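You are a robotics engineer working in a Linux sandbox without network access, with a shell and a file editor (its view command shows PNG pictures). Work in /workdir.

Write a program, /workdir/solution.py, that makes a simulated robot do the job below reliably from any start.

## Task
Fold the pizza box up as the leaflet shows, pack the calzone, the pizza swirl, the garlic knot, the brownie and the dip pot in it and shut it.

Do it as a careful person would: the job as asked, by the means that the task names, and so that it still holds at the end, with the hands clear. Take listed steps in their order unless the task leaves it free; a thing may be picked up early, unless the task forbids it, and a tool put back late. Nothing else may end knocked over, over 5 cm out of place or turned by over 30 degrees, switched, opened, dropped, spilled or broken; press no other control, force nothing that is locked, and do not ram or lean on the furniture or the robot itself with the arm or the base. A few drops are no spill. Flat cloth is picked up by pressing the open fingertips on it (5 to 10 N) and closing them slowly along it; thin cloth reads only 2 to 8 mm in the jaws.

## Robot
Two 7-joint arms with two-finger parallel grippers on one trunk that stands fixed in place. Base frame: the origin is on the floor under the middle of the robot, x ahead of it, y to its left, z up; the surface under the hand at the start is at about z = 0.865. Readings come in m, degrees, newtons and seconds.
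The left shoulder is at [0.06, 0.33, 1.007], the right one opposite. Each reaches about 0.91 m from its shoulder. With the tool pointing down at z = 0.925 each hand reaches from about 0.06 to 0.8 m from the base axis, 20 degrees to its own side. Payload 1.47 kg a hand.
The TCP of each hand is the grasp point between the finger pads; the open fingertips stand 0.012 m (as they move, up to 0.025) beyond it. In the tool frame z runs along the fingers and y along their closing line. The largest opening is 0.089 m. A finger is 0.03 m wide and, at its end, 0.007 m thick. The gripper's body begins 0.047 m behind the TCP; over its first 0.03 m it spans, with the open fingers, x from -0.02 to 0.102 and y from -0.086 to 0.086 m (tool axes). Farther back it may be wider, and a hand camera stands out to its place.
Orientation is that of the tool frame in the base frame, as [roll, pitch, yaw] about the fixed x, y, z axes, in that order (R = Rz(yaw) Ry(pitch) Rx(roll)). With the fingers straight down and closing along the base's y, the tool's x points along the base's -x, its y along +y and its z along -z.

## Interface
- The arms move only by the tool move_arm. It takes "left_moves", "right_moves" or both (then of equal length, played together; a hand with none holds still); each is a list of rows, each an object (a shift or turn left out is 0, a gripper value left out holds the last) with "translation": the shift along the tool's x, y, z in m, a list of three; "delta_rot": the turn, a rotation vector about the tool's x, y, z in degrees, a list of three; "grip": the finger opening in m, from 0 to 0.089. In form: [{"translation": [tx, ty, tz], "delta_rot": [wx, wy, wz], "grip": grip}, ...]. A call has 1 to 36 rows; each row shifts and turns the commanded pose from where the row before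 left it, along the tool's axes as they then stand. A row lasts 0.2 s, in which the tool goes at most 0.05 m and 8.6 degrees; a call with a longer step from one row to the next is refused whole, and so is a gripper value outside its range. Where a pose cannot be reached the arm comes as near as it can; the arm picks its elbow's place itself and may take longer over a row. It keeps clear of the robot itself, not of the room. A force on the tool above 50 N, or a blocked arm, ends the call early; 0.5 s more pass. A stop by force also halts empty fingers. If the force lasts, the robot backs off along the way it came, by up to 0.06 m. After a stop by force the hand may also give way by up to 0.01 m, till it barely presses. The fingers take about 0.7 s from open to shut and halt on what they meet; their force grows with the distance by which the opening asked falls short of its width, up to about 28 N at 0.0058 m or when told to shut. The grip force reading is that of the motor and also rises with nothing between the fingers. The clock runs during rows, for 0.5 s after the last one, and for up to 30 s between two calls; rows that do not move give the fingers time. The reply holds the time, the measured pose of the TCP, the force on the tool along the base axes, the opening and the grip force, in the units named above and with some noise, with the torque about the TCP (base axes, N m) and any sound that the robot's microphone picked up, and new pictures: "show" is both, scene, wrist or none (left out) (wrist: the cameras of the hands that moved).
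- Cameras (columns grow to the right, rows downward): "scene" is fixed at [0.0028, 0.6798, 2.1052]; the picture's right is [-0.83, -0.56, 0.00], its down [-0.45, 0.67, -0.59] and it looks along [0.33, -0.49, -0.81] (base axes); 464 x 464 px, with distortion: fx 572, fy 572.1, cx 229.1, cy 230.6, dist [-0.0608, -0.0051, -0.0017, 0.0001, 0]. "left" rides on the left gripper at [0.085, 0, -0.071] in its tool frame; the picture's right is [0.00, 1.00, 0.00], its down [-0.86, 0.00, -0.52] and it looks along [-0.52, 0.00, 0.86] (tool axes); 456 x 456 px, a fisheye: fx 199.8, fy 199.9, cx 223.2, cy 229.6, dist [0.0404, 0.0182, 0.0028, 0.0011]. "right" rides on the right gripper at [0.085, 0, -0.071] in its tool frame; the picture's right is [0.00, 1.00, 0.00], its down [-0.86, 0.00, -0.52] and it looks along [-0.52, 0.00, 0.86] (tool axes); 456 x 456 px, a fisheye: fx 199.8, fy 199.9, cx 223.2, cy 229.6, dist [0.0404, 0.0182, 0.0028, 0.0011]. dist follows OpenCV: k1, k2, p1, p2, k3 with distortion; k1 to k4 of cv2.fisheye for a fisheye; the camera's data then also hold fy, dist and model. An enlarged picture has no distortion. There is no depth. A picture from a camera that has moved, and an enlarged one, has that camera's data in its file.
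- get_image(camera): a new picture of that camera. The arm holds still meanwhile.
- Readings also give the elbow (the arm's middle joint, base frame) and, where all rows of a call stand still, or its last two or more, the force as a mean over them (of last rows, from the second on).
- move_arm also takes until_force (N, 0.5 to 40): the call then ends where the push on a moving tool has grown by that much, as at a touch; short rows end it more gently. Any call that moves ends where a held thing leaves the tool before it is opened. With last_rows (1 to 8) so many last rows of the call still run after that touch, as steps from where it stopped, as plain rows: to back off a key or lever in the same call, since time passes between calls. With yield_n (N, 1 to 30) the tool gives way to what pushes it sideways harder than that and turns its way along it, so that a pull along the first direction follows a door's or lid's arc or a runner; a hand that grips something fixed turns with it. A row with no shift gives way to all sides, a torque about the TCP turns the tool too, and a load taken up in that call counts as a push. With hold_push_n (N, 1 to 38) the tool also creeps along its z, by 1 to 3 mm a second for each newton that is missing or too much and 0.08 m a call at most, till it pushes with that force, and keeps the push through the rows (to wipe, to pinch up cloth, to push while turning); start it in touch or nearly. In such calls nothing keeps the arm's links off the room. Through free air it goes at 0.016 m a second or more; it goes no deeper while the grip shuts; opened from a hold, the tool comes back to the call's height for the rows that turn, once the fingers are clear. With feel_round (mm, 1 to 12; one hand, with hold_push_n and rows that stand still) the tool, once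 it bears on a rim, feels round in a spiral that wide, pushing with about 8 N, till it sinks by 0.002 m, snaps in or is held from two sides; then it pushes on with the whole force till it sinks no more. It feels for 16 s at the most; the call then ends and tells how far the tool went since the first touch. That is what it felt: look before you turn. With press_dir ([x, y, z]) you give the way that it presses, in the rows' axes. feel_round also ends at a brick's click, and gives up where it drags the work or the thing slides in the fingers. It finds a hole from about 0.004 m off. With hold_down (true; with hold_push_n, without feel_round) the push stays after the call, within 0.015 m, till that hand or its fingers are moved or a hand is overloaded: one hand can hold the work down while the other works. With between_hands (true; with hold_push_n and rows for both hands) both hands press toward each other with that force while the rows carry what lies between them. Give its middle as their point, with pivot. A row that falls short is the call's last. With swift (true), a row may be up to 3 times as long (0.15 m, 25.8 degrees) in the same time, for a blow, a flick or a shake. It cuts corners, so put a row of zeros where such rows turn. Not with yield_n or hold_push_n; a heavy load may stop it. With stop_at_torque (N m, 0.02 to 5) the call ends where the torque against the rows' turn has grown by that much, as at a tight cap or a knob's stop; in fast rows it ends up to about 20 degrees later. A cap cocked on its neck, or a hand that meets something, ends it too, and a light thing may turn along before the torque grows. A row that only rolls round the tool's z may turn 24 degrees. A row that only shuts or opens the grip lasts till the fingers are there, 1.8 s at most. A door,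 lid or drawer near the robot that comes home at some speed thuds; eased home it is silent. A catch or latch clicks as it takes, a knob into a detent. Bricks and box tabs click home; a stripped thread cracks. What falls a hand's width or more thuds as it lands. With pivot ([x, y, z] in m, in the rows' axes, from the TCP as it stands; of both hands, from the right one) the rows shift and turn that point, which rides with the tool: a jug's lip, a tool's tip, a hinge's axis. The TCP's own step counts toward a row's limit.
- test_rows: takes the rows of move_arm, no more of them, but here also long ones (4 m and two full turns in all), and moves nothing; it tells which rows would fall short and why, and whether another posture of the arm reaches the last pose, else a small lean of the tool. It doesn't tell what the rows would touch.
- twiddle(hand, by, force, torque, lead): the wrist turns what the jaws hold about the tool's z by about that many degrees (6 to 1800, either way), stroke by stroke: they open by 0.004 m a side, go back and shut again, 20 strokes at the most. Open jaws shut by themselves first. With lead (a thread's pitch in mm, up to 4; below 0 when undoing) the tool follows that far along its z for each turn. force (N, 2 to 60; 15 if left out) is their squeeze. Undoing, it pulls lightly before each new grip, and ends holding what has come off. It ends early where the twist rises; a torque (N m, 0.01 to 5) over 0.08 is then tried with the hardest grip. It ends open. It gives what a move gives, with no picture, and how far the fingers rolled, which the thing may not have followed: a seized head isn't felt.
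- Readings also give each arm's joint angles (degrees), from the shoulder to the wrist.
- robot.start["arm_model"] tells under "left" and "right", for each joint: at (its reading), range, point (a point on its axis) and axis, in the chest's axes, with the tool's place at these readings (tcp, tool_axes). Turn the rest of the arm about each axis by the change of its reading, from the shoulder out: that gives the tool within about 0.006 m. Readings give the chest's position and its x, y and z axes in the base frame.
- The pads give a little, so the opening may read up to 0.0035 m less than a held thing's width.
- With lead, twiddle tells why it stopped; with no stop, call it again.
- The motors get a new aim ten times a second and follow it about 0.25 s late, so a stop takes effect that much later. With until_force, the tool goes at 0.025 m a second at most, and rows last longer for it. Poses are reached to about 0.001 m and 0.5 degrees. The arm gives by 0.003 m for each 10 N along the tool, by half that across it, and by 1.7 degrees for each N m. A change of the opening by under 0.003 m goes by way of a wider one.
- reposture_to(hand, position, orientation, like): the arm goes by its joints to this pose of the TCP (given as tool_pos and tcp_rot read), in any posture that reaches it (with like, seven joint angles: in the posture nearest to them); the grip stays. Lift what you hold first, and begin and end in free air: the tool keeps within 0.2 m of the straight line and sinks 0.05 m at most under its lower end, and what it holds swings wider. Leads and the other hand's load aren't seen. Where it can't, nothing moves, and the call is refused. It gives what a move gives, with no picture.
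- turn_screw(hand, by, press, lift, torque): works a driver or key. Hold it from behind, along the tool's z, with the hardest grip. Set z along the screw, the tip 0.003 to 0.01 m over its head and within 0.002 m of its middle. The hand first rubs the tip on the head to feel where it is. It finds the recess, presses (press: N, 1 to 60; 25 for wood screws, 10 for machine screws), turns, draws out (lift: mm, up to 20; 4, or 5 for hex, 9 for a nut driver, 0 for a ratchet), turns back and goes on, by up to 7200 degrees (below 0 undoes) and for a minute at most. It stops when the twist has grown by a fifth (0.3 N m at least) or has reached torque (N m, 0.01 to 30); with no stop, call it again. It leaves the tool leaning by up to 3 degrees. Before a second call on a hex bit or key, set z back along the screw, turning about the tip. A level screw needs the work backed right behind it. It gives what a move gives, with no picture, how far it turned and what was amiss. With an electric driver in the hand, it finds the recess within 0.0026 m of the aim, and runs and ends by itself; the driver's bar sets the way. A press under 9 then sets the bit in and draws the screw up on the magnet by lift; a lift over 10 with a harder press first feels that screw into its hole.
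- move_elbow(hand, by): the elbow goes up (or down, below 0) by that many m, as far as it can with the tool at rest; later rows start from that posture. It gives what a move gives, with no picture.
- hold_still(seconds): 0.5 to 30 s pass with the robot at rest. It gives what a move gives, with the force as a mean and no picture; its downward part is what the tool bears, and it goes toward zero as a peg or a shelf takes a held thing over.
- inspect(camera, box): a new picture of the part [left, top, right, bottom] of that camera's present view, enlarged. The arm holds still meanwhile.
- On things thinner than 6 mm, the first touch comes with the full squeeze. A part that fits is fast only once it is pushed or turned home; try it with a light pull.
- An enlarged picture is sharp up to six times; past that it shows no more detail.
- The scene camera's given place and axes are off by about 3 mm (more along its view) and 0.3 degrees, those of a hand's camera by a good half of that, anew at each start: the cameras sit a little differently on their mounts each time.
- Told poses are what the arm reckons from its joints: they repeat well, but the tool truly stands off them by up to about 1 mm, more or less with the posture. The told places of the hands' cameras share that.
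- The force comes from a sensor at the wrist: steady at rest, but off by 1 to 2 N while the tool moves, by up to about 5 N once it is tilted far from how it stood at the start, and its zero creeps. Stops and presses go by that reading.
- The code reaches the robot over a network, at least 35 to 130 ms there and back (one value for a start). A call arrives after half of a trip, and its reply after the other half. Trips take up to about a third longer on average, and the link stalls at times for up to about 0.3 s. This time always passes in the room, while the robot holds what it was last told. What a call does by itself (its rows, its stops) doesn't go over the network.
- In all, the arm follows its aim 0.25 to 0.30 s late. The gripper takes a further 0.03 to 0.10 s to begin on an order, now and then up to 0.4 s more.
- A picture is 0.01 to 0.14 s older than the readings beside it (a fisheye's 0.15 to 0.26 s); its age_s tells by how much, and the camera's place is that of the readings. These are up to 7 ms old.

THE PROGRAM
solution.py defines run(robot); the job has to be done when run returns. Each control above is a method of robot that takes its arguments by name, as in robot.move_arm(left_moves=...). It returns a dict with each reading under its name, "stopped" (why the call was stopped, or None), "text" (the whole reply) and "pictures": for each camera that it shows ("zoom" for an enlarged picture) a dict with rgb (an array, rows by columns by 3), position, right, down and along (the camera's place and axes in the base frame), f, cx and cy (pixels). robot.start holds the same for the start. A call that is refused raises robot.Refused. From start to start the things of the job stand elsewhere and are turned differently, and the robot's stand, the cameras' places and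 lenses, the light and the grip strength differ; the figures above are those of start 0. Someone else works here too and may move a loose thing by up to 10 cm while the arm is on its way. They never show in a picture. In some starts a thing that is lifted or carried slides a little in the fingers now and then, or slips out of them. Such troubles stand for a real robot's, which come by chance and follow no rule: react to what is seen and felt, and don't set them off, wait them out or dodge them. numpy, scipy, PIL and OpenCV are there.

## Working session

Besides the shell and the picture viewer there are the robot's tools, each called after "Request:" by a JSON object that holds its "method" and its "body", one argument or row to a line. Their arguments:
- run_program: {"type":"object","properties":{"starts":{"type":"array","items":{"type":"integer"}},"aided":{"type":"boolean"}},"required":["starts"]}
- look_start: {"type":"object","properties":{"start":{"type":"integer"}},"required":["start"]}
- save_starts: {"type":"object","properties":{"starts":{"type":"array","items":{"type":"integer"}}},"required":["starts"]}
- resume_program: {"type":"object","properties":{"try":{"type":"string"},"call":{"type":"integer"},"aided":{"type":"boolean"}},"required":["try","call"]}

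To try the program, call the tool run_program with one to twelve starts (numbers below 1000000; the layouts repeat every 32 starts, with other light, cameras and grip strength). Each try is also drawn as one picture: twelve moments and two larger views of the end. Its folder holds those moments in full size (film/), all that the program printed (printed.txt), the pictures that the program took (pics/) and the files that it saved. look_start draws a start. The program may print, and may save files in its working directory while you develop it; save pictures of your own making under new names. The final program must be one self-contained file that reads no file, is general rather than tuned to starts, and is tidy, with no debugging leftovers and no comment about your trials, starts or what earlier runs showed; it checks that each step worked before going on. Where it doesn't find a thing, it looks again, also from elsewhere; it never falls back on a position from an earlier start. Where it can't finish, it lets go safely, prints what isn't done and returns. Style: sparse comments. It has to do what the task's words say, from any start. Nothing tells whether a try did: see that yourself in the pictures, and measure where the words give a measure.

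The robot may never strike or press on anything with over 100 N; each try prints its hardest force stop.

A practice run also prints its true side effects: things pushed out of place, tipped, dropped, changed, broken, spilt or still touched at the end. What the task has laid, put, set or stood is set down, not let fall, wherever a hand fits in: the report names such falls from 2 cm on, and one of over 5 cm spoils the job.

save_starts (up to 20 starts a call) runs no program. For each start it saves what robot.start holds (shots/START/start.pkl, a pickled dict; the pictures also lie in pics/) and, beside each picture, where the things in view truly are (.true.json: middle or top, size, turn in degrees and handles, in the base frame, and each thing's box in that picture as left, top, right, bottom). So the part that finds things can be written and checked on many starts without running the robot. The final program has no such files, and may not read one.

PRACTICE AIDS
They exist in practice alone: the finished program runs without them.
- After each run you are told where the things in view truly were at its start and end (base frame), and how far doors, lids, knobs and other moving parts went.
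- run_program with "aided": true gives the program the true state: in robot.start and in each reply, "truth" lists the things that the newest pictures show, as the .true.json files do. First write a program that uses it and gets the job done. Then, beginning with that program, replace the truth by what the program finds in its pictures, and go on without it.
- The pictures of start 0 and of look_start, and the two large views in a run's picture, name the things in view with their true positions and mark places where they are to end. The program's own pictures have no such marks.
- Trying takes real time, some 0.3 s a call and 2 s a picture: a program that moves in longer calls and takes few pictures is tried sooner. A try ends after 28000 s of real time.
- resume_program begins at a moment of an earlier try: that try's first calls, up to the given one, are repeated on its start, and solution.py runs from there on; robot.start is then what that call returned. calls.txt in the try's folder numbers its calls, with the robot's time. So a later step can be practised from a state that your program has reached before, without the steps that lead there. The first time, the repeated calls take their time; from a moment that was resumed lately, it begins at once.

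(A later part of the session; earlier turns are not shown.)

```bash
cd /workdir; for r in 035 037; do cut -c1-200 runs/${r}_start0/printed.txt | sed 's/gf[0-9.]* //; s/Ls9. //; s/Rs9. //; s/LB90 //; s/RB89 //; s/fw89 //; s/wt84 //; s/iw95 //' | head -24; done
```

```text
#3 t393 wall l (-88,45,31) e(0,0,1) F(0,0,0) g10 LF90 fw90 iw96 Rw88 fl50 box1,-0,1 y4 t0 d338(52) ry-342
#4 t396 behind r (327,-33,96) e(1,-1,1) F(0,1,0) g0 LF90 fw90 iw96 Rw88 fl50 box1,-0,1 y4 t0 d312(52) ry-334
#5 t400 up r (125,-31,204) e(1,1,0) F(0,0,0) g0 LF90 fw90 iw96 lid7 Lw88 Rw88 fl50 box1,-0,1 y4 t0 d252(55) ry-333
#6 t403 66 r (52,-34,179) e(0,1,0) F(1,0,1) g0 LF90 fw90 iw96 lid23 Lw88 Rw88 fl50 box1,-0,1 y4 t0 d189(55) ry-330
#7 t404 48 r (14,-34,156) e(0,1,1) F(1,0,0) g0 LF90 fw90 iw96 lid41 Lw88 Rw88 fl50 box1,-0,1 y4 t0 d161(55) ry-330
#8 t406 30 r (-12,-35,126) e(2,0,5) F(2,0,7) g0 LF90 fw90 iw96 lid57 Lw109 Rw88 fl-11 box-1,-1,1 y3 t0 d150(55) ry-330
#9 t409 slide r (63,-34,77) e(3,1,9) F(0,0,14) g0 LF90 fw90 iw96 bw84 lid68 Rw88 box-0,-1,1 y3 t0 d204(55) ry-330
   snap 10 LF90 fw90 iw96 bw84 lid68 Rw88 box-0,-1,0 y3 t0 d204(55) ry-330
#12 t419 ready l (-134,35,76) e(1,0,0) F(0,0,0) g0 LF90 RB90 bw90 lid69 Rw88 fl-5 box2,-0,0 y2 t0 d220(52) ry-330
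#13 t420 -104 l (-119,35,76) e(0,0,1) F(0,0,0) g0 LF90 RB90 bw90 lid69 Rw88 fl-5 box2,-0,0 y2 t0 d216(52) ry-330
#14 t422 -97 l (-111,35,69) e(1,0,0) F(0,0,0) g0 LF90 RB90 bw90 lid69 Rw88 fl-5 box2,-0,0 y2 t0 d212(54) ry-330
#15 t423 -88 l (-104,35,61) e(-1,0,1) F(-3,0,1) g0 LF90 bw87 lid73 Rw88 fl-5 box4,-0,0 y1 t0 d209(54) ry-330
#16 t424 -76 l (-91,35,53) e(0,0,0) F(-3,1,1) g0 LF90 bw86 lid78 Rw88 fl-15 box14,-3,0 y-1 t0 d200(54) ry-330
#17 t426 out r (32,-34,77) e(1,1,1) F(2,0,2) g0 LF90 RB90 lid74 Rw88 fl-18 box15,-5,0 y-3 t0 d177(55) ry-330
#18 t427 12 r (30,-34,71) e(1,1,3) F(1,0,4) g0 LF90 RB90 lid77 Rw88 fl-31 box15,-5,0 y-3 t0 d176(55) ry-330
#19 t428 6 r (29,-34,64) e(1,1,3) F(1,0,6) g0 LF90 RB90 lid82 Rw88 fl-44 box16,-5,0 y-3 t0 d174(54) ry-330
#20 t430 0 r (29,-34,57) e(2,1,5) F(1,0,8) g0 LF90 RB90 lid87 Rw88 fl-54 box16,-5,0 y-3 t0 d173(54) ry-330
#21 t431 L off l (-145,34,118) e(0,0,1) F(0,0,0) g0 RB90 bw90 lid88 Rw88 fl-10 box16,-5,0 y-3 t0 d192(52) ry-330
#22 t432 press r (27,-34,53) e(1,1,3) F(0,0,4) g0 RB90 bw90 lid89 Lw88 Rw88 fl-10 box16,-5,0 y-3 t0 d191(52) ry-330
#24 t444 R off r (35,-34,112) e(0,1,0) F(0,0,0) g0 bw83 lid64 Lw88 Rw88 fl-9 box16,-5,0 y-4 t0 d211(52) ry-330
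   snap 27 bw83 lid64 Lw88 Rw88 fl-9 box16,-5,0 y-4 t0 d211(52) ry-330
   snap 28 bw83 lid64 Lw88 Rw88 fl-9 box16,-5,0 y-4 t0 d211(52) ry-330
#2 t406 back r (168,-20,177) e(1,0,0) F(0,0,1) g0 LF90 fw90 lid20 Lw88 Rw88 fl50 box0,0,1 y4 t0 d282(55) ry-338
#4 t418 ready l (-106,0,28) e(1,0,0) F(0,-1,0) g70 LF90 bw59 lid20 Lw88 Rw88 fl50 box1,-0,0 y4 t0 d187(40) ry-338
#5 t420 70 r (73,-20,149) e(0,0,-1) F(0,0,0) g0 LF90 bw85 lid27 Lw88 Rw88 fl50 box1,-0,1 y4 t0 d175(42) ry-330
#6 t422 down r (39,-21,92) e(1,-1,0) F(0,0,2) g0 LF90 RB90 bw90 lid59 Lw88 Rw88 fl50 box1,-0,0 y4 t0 d142(42) ry-330
#7 t424 slide r (60,-21,70) e(0,-1,1) F(-1,0,2) g0 LF90 RB90 bw90 lid68 Rw88 fl50 box1,-0,0 y4 t0 d144(42) ry-330
   snap 9 LF90 RB90 bw90 lid68 Rw88 fl50 box1,-0,0 y4 t0 d144(42) ry-330
#10 t426 raise l (-140,0,78) e(0,0,0) F(0,0,0) g70 LF90 RB90 bw90 lid69 Rw88 fl50 box1,-0,0 y4 t0 d103(42) ry-330
#11 t427 -108 l (-122,0,77) e(1,0,0) F(0,0,0) g70 LF90 RB90 bw90 lid69 Rw88 fl50 box1,-0,0 y4 t0 d97(42) ry-330
#12 t429 -104 l (-118,0,75) e(1,0,0) F(0,-1,0) g70 LF90 RB90 bw90 lid69 Rw88 fl50 box1,-0,0 y4 t0 d96(42) ry-330
#13 t430 -97 l (-111,0,68) e(1,0,0) F(-2,-1,0) g70 LF90 RB90 bw90 lid69 Rw88 fl64 box1,1,0 y4 t0 d95(42) ry-330
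#14 t431 -88 l (-102,0,60) e(1,0,0) F(-3,-1,0) g70 LF90 RB90 bw90 lid69 Rw88 fl81 box1,1,0 y4 t0 d95(42) ry-330
#15 t432 -76 l (-90,0,52) e(1,0,0) F(-3,0,0) g70 LF90 RB90 bw90 lid70 Rw88 fl100 box1,1,0 y4 t0 d96(42) ry-330
#16 t434 out r (34,-21,81) e(2,-1,4) F(4,0,6) g0 LF90 RB90 bw90 lid68 Lw88 Rw88 fl92 box4,1,0 y4 t0 d87(42) ry-330
#17 t435 12 r (31,-21,74) e(2,-1,5) F(2,0,9) g0 LF90 RB90 bw90 lid74 Lw88 Rw88 fl100 box4,1,0 y4 t0 d85(42) ry-330
#18 t436 6 r (29,-21,63) e(2,-1,3) F(3,1,6) g0 LF90 RB90 bw90 lid81 Lw88 Rw88 fl99 box4,1,0 y4 t0 d83(42) ry-330
#19 t438 0 r (29,-21,56) e(2,-1,4) F(3,-1,6) g0 LF90 bw87 lid90 Lw88 Rw88 fl89 box4,1,0 y4 t0 d82(42) ry-330
#20 t440 L off l (-143,0,114) e(1,0,0) F(0,0,0) g70 LB89 bw87 lid93 Lw88 Rw88 fl87 box3,1,0 y4 t0 d100(52) ry-330
#21 t441 press r (27,-20,51) e(1,0,1) F(0,0,2) g0 LB89 bw87 lid93 Lw88 Rw88 fl87 box3,1,0 y4 t0 d100(52) ry-330
#23 t452 R off r (35,-20,112) e(0,0,0) F(0,0,0) g0 LF90 LB89 bw87 lid93 Rw88 fl86 box3,1,0 y4 t0 d107(42) ry-330
   snap 25 LF90 bw87 lid93 Rw88 fl86 box3,1,0 y4 t0 d107(42) ry-330
   snap 26 LF90 bw87 lid93 Rw88 fl86 box3,1,0 y4 t0 d107(42) ry-330
```

```bash
cd /workdir && ls && cat src/a_base.py src/b_model.py
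```

```text
__pycache__
dev
last
log
mk
pics
runs
shots
solution.py
src
start0
tools
view
"""Fold a flat pizza box, pack it and shut it.

Lengths are in mm and angles in degrees. The box frame has its origin on the table under the
middle of the box's floor, X toward the lid, Y to the left and Z up.
"""
from collections import namedtuple

import cv2
import numpy as np
from scipy.optimize import least_squares
from scipy.spatial.transform import Rotation

LEFT, RIGHT = 1, -1
ARM = {LEFT: 'left', RIGHT: 'right'}
TABLE = 865.0
X, Y, Z = np.eye(3)


class Failed(Exception):
    pass


def vec(*v):
    return np.array(v, float)


def unit(v):
    return np.asarray(v, float) / (np.linalg.norm(v, axis=-1, keepdims=True) + 1e-12)


def sin(a):
    return np.sin(np.radians(a))


def cos(a):
    return np.cos(np.radians(a))


def rot(axis, angle):
    return Rotation.from_rotvec(unit(axis) * np.radians(angle)).as_matrix()


def to_world(pose, points):
    """Points of a frame that lies on the table at pose (x, y, yaw), in the base frame."""
    return np.asarray(points, float) @ rot(Z, pose[2]).T + vec(pose[0], pose[1], TABLE)


def to_local(pose, points):
    return (np.asarray(points, float) - vec(pose[0], pose[1], TABLE)) @ rot(Z, pose[2])


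# ---------------------------------------------------------------- the box's shape

def blank():
    """name: (parent, a point of the hinge, direction away from it, outline that begins and ends at the hinge)."""
    def across(x0, x1, y0, y1):
        return [(x0, y0), (x1, y1), (x1, -y1), (x0, -y0)]

    panels = {
        'floor': (None, (0, 0), (1, 0), across(-91.6, 91.6, 86.5, 86.5)),
        'front': ('floor', (-91.6, 0), (-1, 0), across(-91.6, -139.6, 87.5, 87.5)),
        'rim': ('front', (-139.6, 0), (-1, 0), across(-139.6, -146.5, 83, 83)),
        'inner': ('rim', (-146.5, 0), (-1, 0), across(-146.5, -192, 83, 81)),
        'back': ('floor', (91.6, 0), (1, 0), across(91.6, 140.3, 86.5, 86.5)),
        'lid': ('back', (140.3, 0), (1, 0), across(140.3, 312, 82.2, 82.2)),
        'flap': ('lid', (312, 0), (1, 0), across(312, 352, 77, 65.5)),
    }
    for s, side in ARM.items():
        def mirrored(*points):
            return [(x, s * y) for x, y in points]

        panels[f'{side} side'] = ('floor', (0, s * 86.5), (0, s), mirrored(
            (-88.2, 86.5), (-88.2, 134.5), (88.2, 134.5), (88.2, 86.5)))
        panels[f'{side} front ear'] = (f'{side} side', (-88.2, 0), (-1, 0), mirrored(
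            (-88.2, 88.5), (-147.5, 88.5), (-147.5, 122), (-128, 132.5), (-88.2, 132.5)))
        panels[f'{side} back ear'] = (f'{side} side', (88.2, 0), (1, 0), mirrored(
            (88.2, 88.5), (143.5, 88.5), (143.5, 122), (125, 132.5), (88.2, 132.5)))
        panels[f'{side} wing'] = ('lid', (0, s * 82.2), (0, s), mirrored(
            (147, 82.2), (155, 99), (170, 113), (192, 122), (290, 122), (306, 82.2)))
    return panels


PANELS = blank()
HINGED_SIDES = {'front': (1,), 'rim': (1,), 'back': (1,), 'lid': (0, 1, 2),
                'left side': (0, 2), 'right side': (0, 2)}


def fold(angles):
    """Each panel's rotation and shift from the flat blank into the box frame."""
    placed = {}
    for name, (parent, hinge, away, _) in PANELS.items():
        R0, t0 = placed.get(parent, (np.eye(3), np.zeros(3)))
        R, p = rot(np.cross(vec(*away, 0), Z), angles.get(name, 0)), vec(*hinge, 1.5)
        placed[name] = R0 @ R, R0 @ (p - R @ p) + t0
    return placed


def flat_pieces(name, length=26):
    """A panel's edges as short pieces: five points, the outward normal, and the face (0: the hinge's outside)."""
    outline = np.array(PANELS[name][3], float)
    pieces = []
    for i, (a, b) in enumerate(zip(outline, np.roll(outline, -1, 0))):
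        if i in HINGED_SIDES.get(name, ()) or np.linalg.norm(b - a) < 10:
            continue
        out = unit([(b - a)[1], -(b - a)[0]])
        out *= np.sign(out @ (a - outline.mean(0)))
        n = int(np.ceil(np.linalg.norm(b - a) / length))
        for k in range(n):
            line = a + (b - a) * ((k + np.linspace(.1, .9, 5)) / n)[:, None]
            if i == len(outline) - 1:
                pieces.append((np.c_[line + out, [0] * 5], vec(*out, 0), 0))
            else:
                pieces += [(np.c_[line, [1.5 + 1.5 * face] * 5], vec(*out, 0), face) for face in (1, -1)]
    return [np.array(column) for column in zip(*pieces)]


PIECES = {name: flat_pieces(name) for name in PANELS if name != 'floor'}


def covered(placed, eye, points, own=None):
    """Which points a panel hides from the eye."""
    hidden = np.zeros(len(points), bool)
    for name, (R, t) in placed.items():
        if name == own:
            continue
        a, b = (eye - t) @ R - vec(0, 0, 1.5), (points - t) @ R - vec(0, 0, 1.5)
        share = a[2] / (a[2] - b[:, 2] + 1e-9)
        hit = a[:2] + share[:, None] * (b[:, :2] - a[:2])
        corners = np.array(PANELS[name][3], float)
        along, rel = np.roll(corners, -1, 0) - corners, hit[:, None] - corners
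        turn = along[:, 0] * rel[..., 1] - along[:, 1] * rel[..., 0]
        hidden |= (share > 0) & (share < 1) & ((turn > 0).all(1) | (turn < 0).all(1))
    return hidden


def visible_edges(angles, eye, names=None):
    """The edge pieces that an eye in the box frame sees, and their outward normals."""
    placed, points, normals = fold(angles), [], []
    for name, (line, out, face) in PIECES.items():
        if names and name not in names:
            continue
        R, t = placed[name]
        line, out = line @ R.T + t, out @ R.T
        sight = unit(eye - line[:, 2])
        facing = sight @ R[:, 2]
        seen = np.where(face == 0, (facing < 0) & (angles.get(name, 0) > 45),
                        (face * facing > 0) | ((sight * out).sum(1) > .1))
        seen &= ~covered(placed, eye, line[:, 2], name)
        points.append(line[seen])
        normals.append(out[seen])
    return np.concatenate(points), np.concatenate(normals)
```

```bash
cd /workdir && cat src/c_vision.py src/d_arms.py
```

```text
# ---------------------------------------------------------------- pictures

class View:
    """A picture, its camera, and the hands that may stand in the way."""

    def __init__(self, picture, hands=(), white=None):
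        self.cam, self.hands, self.blurs = picture, hands, {}
        self.mount(np.zeros(6), np.eye(3))
        self.rgb = np.asarray(picture['rgb'], np.float32)
        r, g, b = np.log(self.rgb + 8).transpose(2, 0, 1)
        self.tones = np.dstack([(r + g + b) / 3, 3 * (r - b), 3 * (g - (r + b) / 2)])
        # The gripper's white body, low in a hand camera's picture, shows the colour cast.
        self.white = np.median(self.tones[375:430, 170:280], (0, 1)) if white is None else white
        self.tones -= self.white

    def mount(self, error, tool):
        """Correct the told place of the camera by a shift and a turn, both in the tool's axes."""
        turn = Rotation.from_rotvec(tool @ np.radians(error[3:])).as_matrix()
        self.eye = vec(*self.cam['position']) * 1000 + tool @ error[:3]
        self.axes = np.array([self.cam[k] for k in ('right', 'down', 'along')], float) @ turn.T

    def project(self, points):
        c = self.cam
        x, y, z = np.moveaxis((points - self.eye) @ self.axes.T, -1, 0)
        if c.get('model') == 'fisheye':
            r = np.hypot(x, y) + 1e-9
            t = np.arctan2(r, z)
            scale = t * np.polyval([*c['dist'][::-1], 1], t * t) / r
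        else:
            scale = 1 / np.maximum(z, 1e-3)
        return np.stack([c['f'] * x * scale + c['cx'], c.get('fy', c['f']) * y * scale + c['cy']], -1) - .5

    def pixels_per_mm(self, point):
        return self.cam['f'] / np.linalg.norm(point - self.eye)

    def sees(self, points):
        uv, (h, w) = self.project(points), self.rgb.shape[:2]
        free = (uv > 3).all(-1) & (uv < (w - 4, h - 4)).all(-1)
        if self.cam.get('model') == 'fisheye':
            free &= np.linalg.norm(uv - (self.cam['cx'], self.cam['cy']), axis=-1) < .49 * w
        for tcp, R, gap in self.hands:
            a, b = (self.eye - tcp) @ R, (points - tcp) @ R
            for low, high in hand_boxes(gap):
                if not ((a > low) & (a < high)).all():
                    t0, t1 = (low - a) / (b - a + 1e-9), (high - a) / (b - a + 1e-9)
                    enter, leave = np.minimum(t0, t1).max(-1), np.maximum(t0, t1).min(-1)
                    free &= ~((enter < leave) & (leave > 0) & (enter < 1))
        return free

    def sample(self, image, uv):
        flat = uv.reshape(-1, 2).astype(np.float32)
        grid = np.resize(flat, (-(-len(flat) // 1024), 1024, 2))
        got = cv2.remap(image, grid, None, cv2.INTER_LINEAR, borderMode=cv2.BORDER_REPLICATE)
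        return got.reshape(grid.shape[0] * 1024, -1)[:len(flat)].reshape(*uv.shape[:-1], -1)

    def blurred(self, sigma):
        key = round(sigma, 1)
        if key not in self.blurs:
            self.blurs[key] = cv2.GaussianBlur(self.tones, (0, 0), key)
        return self.blurs[key]

    def match(self, pieces, reach):
        """How much pieces (..., n, 3) look like edges of card, from the tones reach mm to either side."""
        px = max(.7, reach * self.pixels_per_mm(pieces.reshape(-1, 3).mean(0)))
        uv, image = self.project(pieces), self.blurred(.6 * px)
        side = unit(uv[..., -1:, :] - uv[..., :1, :])[..., ::-1] * (px, -px)
        a, b = self.sample(image, uv + side).mean(-2), self.sample(image, uv - side).mean(-2)
        step = ((a - b) ** 2).sum(-1)
        return step / (step + .1 ** 2) * np.maximum(card_like(a), card_like(b))

    def plan(self, z, x0, x1, y0, y1, step):
        """The tones of a level plane on a grid (rows along x), with the grid and what of it is seen."""
        gx, gy = np.meshgrid(np.arange(x0, x1, step), np.arange(y0, y1, step), indexing='ij')
        grid = np.dstack([gx, gy, np.full_like(gx, z)])
        return self.sample(self.tones, self.project(grid)), grid, self.sees(grid)


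def hand_boxes(gap):
    """A hand's rough shape, as boxes in its tool frame."""
    inner, tip = gap / 2, fingertip(gap)
    boxes = [((-22, -56, -140), (35, 56, -47)), ((-58, -48, -330), (48, 48, -85)), ((70, -22, -110), (115, 22, -74))]
    for s in (1, -1):
        for y0, y1, z0, z1 in ((inner - 1, inner + 15, tip - 45, tip + 2), (inner, max(54, inner + 32), -50, tip - 42)):
            boxes.append(((-17, min(s * y0, s * y1), z0), (17, max(s * y0, s * y1), z1)))
    return np.array(boxes, float)


def fingertip(gap):
    """How far the fingertips stand beyond the TCP."""
    return np.sqrt(55 ** 2 - (gap / 2 - 9) ** 2) - 30


def card_like(tones):
    return np.exp(-((tones[..., 1] - .14) / .3) ** 2) * np.clip(2 * tones[..., 0] + 2.6, 0, 1)


def pose_scores(views, angles, pose, trials, reach):
    total, count = np.zeros(len(trials)), 0
    for view in views:
        pieces, _ = visible_edges(angles, to_local(pose, view.eye))
        pieces = pieces[view.sees(to_world(pose, pieces[:, 2]))]
        if reach > 3:
            pieces = pieces[:, ::4]
        for i in range(0, len(trials) * bool(len(pieces)), 2000):
            x, y, yaw = trials[i:i + 2000].T[..., None, None]
            px, py, pz = np.moveaxis(pieces, -1, 0)
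            moved = np.stack([x + px * cos(yaw) - py * sin(yaw), y + px * sin(yaw) + py * cos(yaw),
                              TABLE + pz + 0 * x], -1)
            total[i:i + 2000] += view.match(moved, reach).sum(1)
        count += len(pieces)
    return total / max(count, 1)


def fit_pose(views, angles, pose, span=12, turn=4):
    """The pose within span and turn of the given one whose edges match best, and how well they do."""
    step = min(span / 4, 8)
    while True:
        shifts, turns = np.arange(-span, span + .01, step), np.arange(-turn, turn + .01, min(step / 3, turn))
        trials = pose + np.stack(np.meshgrid(shifts, shifts, turns), -1).reshape(-1, 3)
        scores = pose_scores(views, angles, pose, trials, max(step, 1))
        pose = trials[scores.argmax()]
        if step < .5:
            return pose, scores.max()
        span, turn, step = 1.5 * step, step / 2, step / 2


def fit_hinge(views, angles, pose, name, low, high):
    """The angle at which a panel's own edges match best, and how well they do."""
    def score(angle):
        found = []
        for view in views:
            pieces = to_world(pose, visible_edges({**angles, name: angle}, to_local(pose, view.eye), [name])[0])
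            pieces = pieces[view.sees(pieces[:, 2])]
            if len(pieces):
                found += list(view.match(pieces, 1))
        return sum(found) / (len(found) + 3)

    best = max(np.arange(low, high + 1, 2.), key=score)
    best = max(best + np.arange(-1.5, 2, .5), key=score)
    return best, score(best)


def edge_marks(view, pose):
    """Where the flat blank's upper outline really runs in a picture: points, their pixels, and the normals there."""
    pieces, out = visible_edges({}, to_local(pose, view.eye))
    keep = (pieces[:, 2, 2] > 2) & view.sees(to_world(pose, pieces[:, 2]))
    keep &= ~covered(fold({}), vec(0, 0, 900), pieces[:, 2] * (1, 1, 0) + 6 * out)
    pieces, out = pieces[keep], out[keep]
    uv = view.project(to_world(pose, pieces))
    normal = unit(uv[:, -1] - uv[:, 0])[:, ::-1] * (1, -1)
    normal *= np.sign(((view.project(to_world(pose, pieces[:, 2] + out)) - uv[:, 2]) * normal).sum(1))[:, None]
    shifts = np.arange(-3.5, 3.6, .1)
    profile = view.sample(view.blurred(.7), uv[:, None] + shifts[:, None, None] * normal[:, None, None])[..., 0].mean(2)
    drop = profile[:, :-14] - profile[:, 14:]
    clear = drop.max(1) > .04
    return pieces[clear, 2], (uv[:, 2] + shifts[7 + drop.argmax(1), None] * normal)[clear], normal[clear]


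def calibrate(shots):
    """Each hand camera's mounting error, from pictures (hand, view, tool axes, rough pose) of the blank at rest."""
    marks = [edge_marks(view, pose) for _, view, _, pose in shots]
    spread = np.tile([1.6, 1.6, 2.2, .17, .17, .17], 2)

    def misses(x):
        errors, out = {LEFT: x[3:9], RIGHT: x[9:]}, [x[3:] / spread]
        for (hand, view, tool, _), (points, uv, normal) in zip(shots, marks):
            view.mount(errors[hand], tool)
            out.append(((view.project(to_world(x[:3], points)) - uv) * normal).sum(1))
        return np.concatenate(out)

    x = least_squares(misses, np.r_[shots[-1][3], np.zeros(12)], loss='soft_l1', f_scale=.6, x_scale='jac').x
    return x[:3], {LEFT: x[3:9], RIGHT: x[9:]}


def find_lane(views, pose):
    """The table's front and right edges, and the y at which other things begin to the left of the box."""
    step, window = 2, (pose[0] - 330, pose[0] + 260, pose[1] - 400, pose[1] + 480)
    warm, weight = 0, 0
    for view in views:
        tones, grid, seen = view.plan(TABLE, *window, step)
        share = seen / np.linalg.norm(grid - view.eye, axis=-1) ** 6
        warm, weight = warm + tones[..., 1] * share, weight + share
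    warm = cv2.GaussianBlur((warm / (weight + 1e-30)).astype(np.float32), (0, 0), 1.2)
    wood = cv2.morphologyEx((warm > .29).astype(np.uint8), cv2.MORPH_OPEN, np.ones((5, 5)))
    count, labels, stats, _ = cv2.connectedComponentsWithStats(wood)
    table = np.isin(labels, 1 + np.flatnonzero(stats[1:, cv2.CC_STAT_AREA] * step ** 2 > 3000))
    rows, columns = np.flatnonzero(table.sum(1) * step > 120), np.flatnonzero(table.sum(0) * step > 80)
    if not len(rows) or not len(columns):
        return None
    front, right = grid[rows[0], 0, 0], grid[0, columns[0], 1]
    things = table & (warm > .75) & (grid[..., 0] < front + 420)
    busy = np.flatnonzero(things.sum(0) * step > 8)
    return front, right, grid[0, busy[0] if len(busy) else -1, 1]


# ---------------------------------------------------------------- the arms

NARROW_SIDE = (-15.2, 0, 0)
REACH = 628


def attitude(yaw, lean_x, lean_y):
    """The fingers down and turned by yaw, with the hand's body then leaning toward x and y."""
    return Rotation.from_rotvec(np.radians([-lean_y, lean_x, 0])).as_matrix() @ rot(Z, yaw) @ np.diag([-1., 1, -1])


def attitude_of(R, hand):
    up = -R[:, 2]
    lean = unit(up[:2]) * np.degrees(np.arccos(np.clip(up[2], -1, 1)))
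    level = R @ np.diag([-1., 1, -1])
    level = (attitude(0, *lean) @ np.diag([-1., 1, -1])).T @ level
    yaw, lowest = np.degrees(np.arctan2(level[1, 0], level[0, 0])), -35 if hand == LEFT else -335
    return vec((yaw - lowest) % 360 + lowest, *lean)


def shoulder(hand):
    return vec(60, 330 * hand, 1007)


def stretch(hand, tcp, R):
    """The distance from the shoulder to the wrist."""
    back = tcp - 247 * R[:, 2] - shoulder(hand)
    return np.linalg.norm(back - 76 * unit(back - (back @ R[:, 2]) * R[:, 2]))


Aim = namedtuple('Aim', 'tcp att gap rows')


def within_reach(hand, point, att, spot):
    """The attitude, leaning toward the shoulder as far as it takes to bring a spot of the tool to the point."""
    home = vec(0, *unit((shoulder(hand) - point)[:2]))
    for lean in range(40):
        R = attitude(*(att + lean * home))
        if stretch(hand, point - R @ spot, R) < REACH:
            break
    return att + lean * home


class At:
    """A waypoint in the box frame for a spot of the fingertips (off, in tool axes from their middle).

    The fingertips' lowest corner stays at or above floor. A rigid waypoint keeps its attitude
    even at the end of the arm's reach.
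    """

    def __init__(self, point, att, gap=0, off=(0, 0, 0), rows=1, floor=-np.inf, rigid=False):
        self.point, self.att, self.gap, self.off = vec(*point), vec(*att), gap, vec(*off)
        self.rows, self.floor, self.rigid = rows, floor, rigid

    def resolve(self, hand, frame):
        point, spot = to_world(frame, self.point), fingertip(self.gap) * Z + self.off
        att = vec(self.att[0] + frame[2], *(rot(Z, frame[2]) @ vec(*self.att[1:], 0))[:2])
        if not self.rigid:
            att = within_reach(hand, point, att, spot)
        R = attitude(*att)
        lowest = (point - R @ self.off)[2] - 15.2 * abs(R[2, 0]) - (self.gap / 2 + 6.5) * abs(R[2, 1])
        return Aim(point - R @ spot + Z * max(0, TABLE + self.floor - lowest), att, self.gap, self.rows)


class Arms:
    def __init__(self, robot):
        self.robot, self.now = robot, robot.start
        self.frame = vec(0, 0, 0)
        self.aims, self.pressing = {}, set()
        for hand in ARM:
            self.settle(hand)

    def read(self, hand, what):
        return np.array(self.now[f'{ARM[hand]}_{what}'], float)

    def tool(self, hand):
        R = Rotation.from_euler('xyz', self.read(hand, 'tcp_rot'), degrees=True).as_matrix()
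        return self.read(hand, 'tool_pos') * 1000, R

    def gap(self, hand):
        return float(self.read(hand, 'finger_gap')) * 1000

    def tip(self, hand, off=(0, 0, 0)):
        tcp, R = self.tool(hand)
        return to_local(self.frame, tcp + R @ (vec(0, 0, fingertip(self.gap(hand))) + off))

    def settle(self, hand):
        """Go on from where the hand really is."""
        tcp, R = self.tool(hand)
        self.aims[hand] = Aim(tcp, attitude_of(R, hand), None, 1)

    def rows(self, hand, way, step):
        last, rows = self.aims[hand], []
        tcp, R = last.tcp, attitude(*last.att)
        for aim in way:
            aim = aim.resolve(hand, self.frame) if isinstance(aim, At) else aim
            shift, turn = aim.tcp - last.tcp, aim.att - last.att
            n = max(aim.rows, int(np.ceil(max(np.linalg.norm(shift) / step, np.linalg.norm(turn) / 7.5) - 1e-6)))
            for share in np.arange(1, n + 1) / n:
                here = Aim(last.tcp + shift * share, last.att + turn * share, aim.gap, 1)
                R1 = attitude(*here.att)
                row = {'translation': (R.T @ (here.tcp - tcp) / 1000).tolist(),
                       'delta_rot': np.degrees(Rotation.from_matrix(R.T @ R1).as_rotvec()).tolist()}
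                if aim.gap is not None:
                    row['grip'] = min(aim.gap / 1000, .089)
                rows.append((row, here))
                tcp, R = here.tcp, R1
            last = aim
        return rows

    def move(self, ways, step=45, **options):
        """Play waypoints for one hand or both. Returns why the robot stopped early, if it did."""
        for hand in ways:
            if hand in self.pressing:
                self.pressing.discard(hand)
                self.settle(hand)
                self.move({hand: [self.aims[hand]._replace(tcp=self.aims[hand].tcp + 25 * Z, rows=2)]})
                self.settle(hand)
            free = np.linalg.norm(self.read(hand, 'force')) < 1.5
            if free and np.linalg.norm(self.tool(hand)[0] - self.aims[hand].tcp) > 2:
                self.settle(hand)
        plans = {hand: self.rows(hand, way, step) for hand, way in ways.items()}
        count = max(map(len, plans.values()))
        for plan in plans.values():
            plan += [({}, plan[-1][1])] * (count - len(plan))
        for i in range(0, count, 36):
            moves = {f'{ARM[hand]}_moves': [row for row, _ in plan[i:i + 36]] for hand, plan in plans.items()}
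            self.now = self.robot.move_arm(**moves, **options)
            for hand, plan in plans.items():
                self.aims[hand] = plan[i:i + 36][-1][1]
            stopped = self.now['stopped']
            astray = 'out of reach' in self.now['text'] and any(
                np.linalg.norm(self.tool(hand)[0] - self.aims[hand].tcp) > 12 for hand in plans)
            if stopped or astray:
                for hand in plans:
                    self.settle(hand)
                if stopped and ('left the tool' in stopped or 'until_force' in options):
                    return stopped
                raise Failed(stopped or 'a pose was out of reach')
        return None

    def go(self, hand, *way, **options):
        return self.move({hand: way}, **options)

    def each(self, hand, *way):
        """Waypoint by waypoint, going on where card slips between the fingers."""
        for point in way:
            for _ in range(3):
                if not self.go(hand, point):
                    break

    def rise(self, hand, height):
        """The aim straight above the hand at which its fingertips are at least that high."""
        aim, spot = self.aims[hand], fingertip(self.gap(hand)) * Z
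        tip = aim.tcp + attitude(*aim.att) @ spot
        tip[2] = max(tip[2] + 25 * (hand in self.pressing), TABLE + height)
        att = within_reach(hand, tip, aim.att, spot)
        return Aim(tip - attitude(*att) @ spot, att, None, 1)

    def over(self, hand, point, height):
        """Up to height, across, and down to the waypoint."""
        above = At((*point.point[:2], max(point.point[2], height)), point.att, point.gap, point.off)
        return [self.rise(hand, height), above, point]

    def press(self, hand, force, bias=(0, 0)):
        """Bear down and keep the push; the slant toward the shoulder cancels the arm's sideways give."""
        tcp, R = self.tool(hand)
        way = .4 * vec(*unit((shoulder(hand) - tcp)[:2]), 0) - Z + rot(Z, self.frame[2]) @ vec(*bias, 0)
        self.now = self.robot.move_arm(**{f'{ARM[hand]}_moves': [{}] * 4}, hold_push_n=force, hold_down=True,
                                       press_dir=(R.T @ unit(way)).tolist())
        self.settle(hand)
        self.pressing.add(hand)

    def wait(self, seconds):
        self.now = self.robot.hold_still(seconds=seconds)
```

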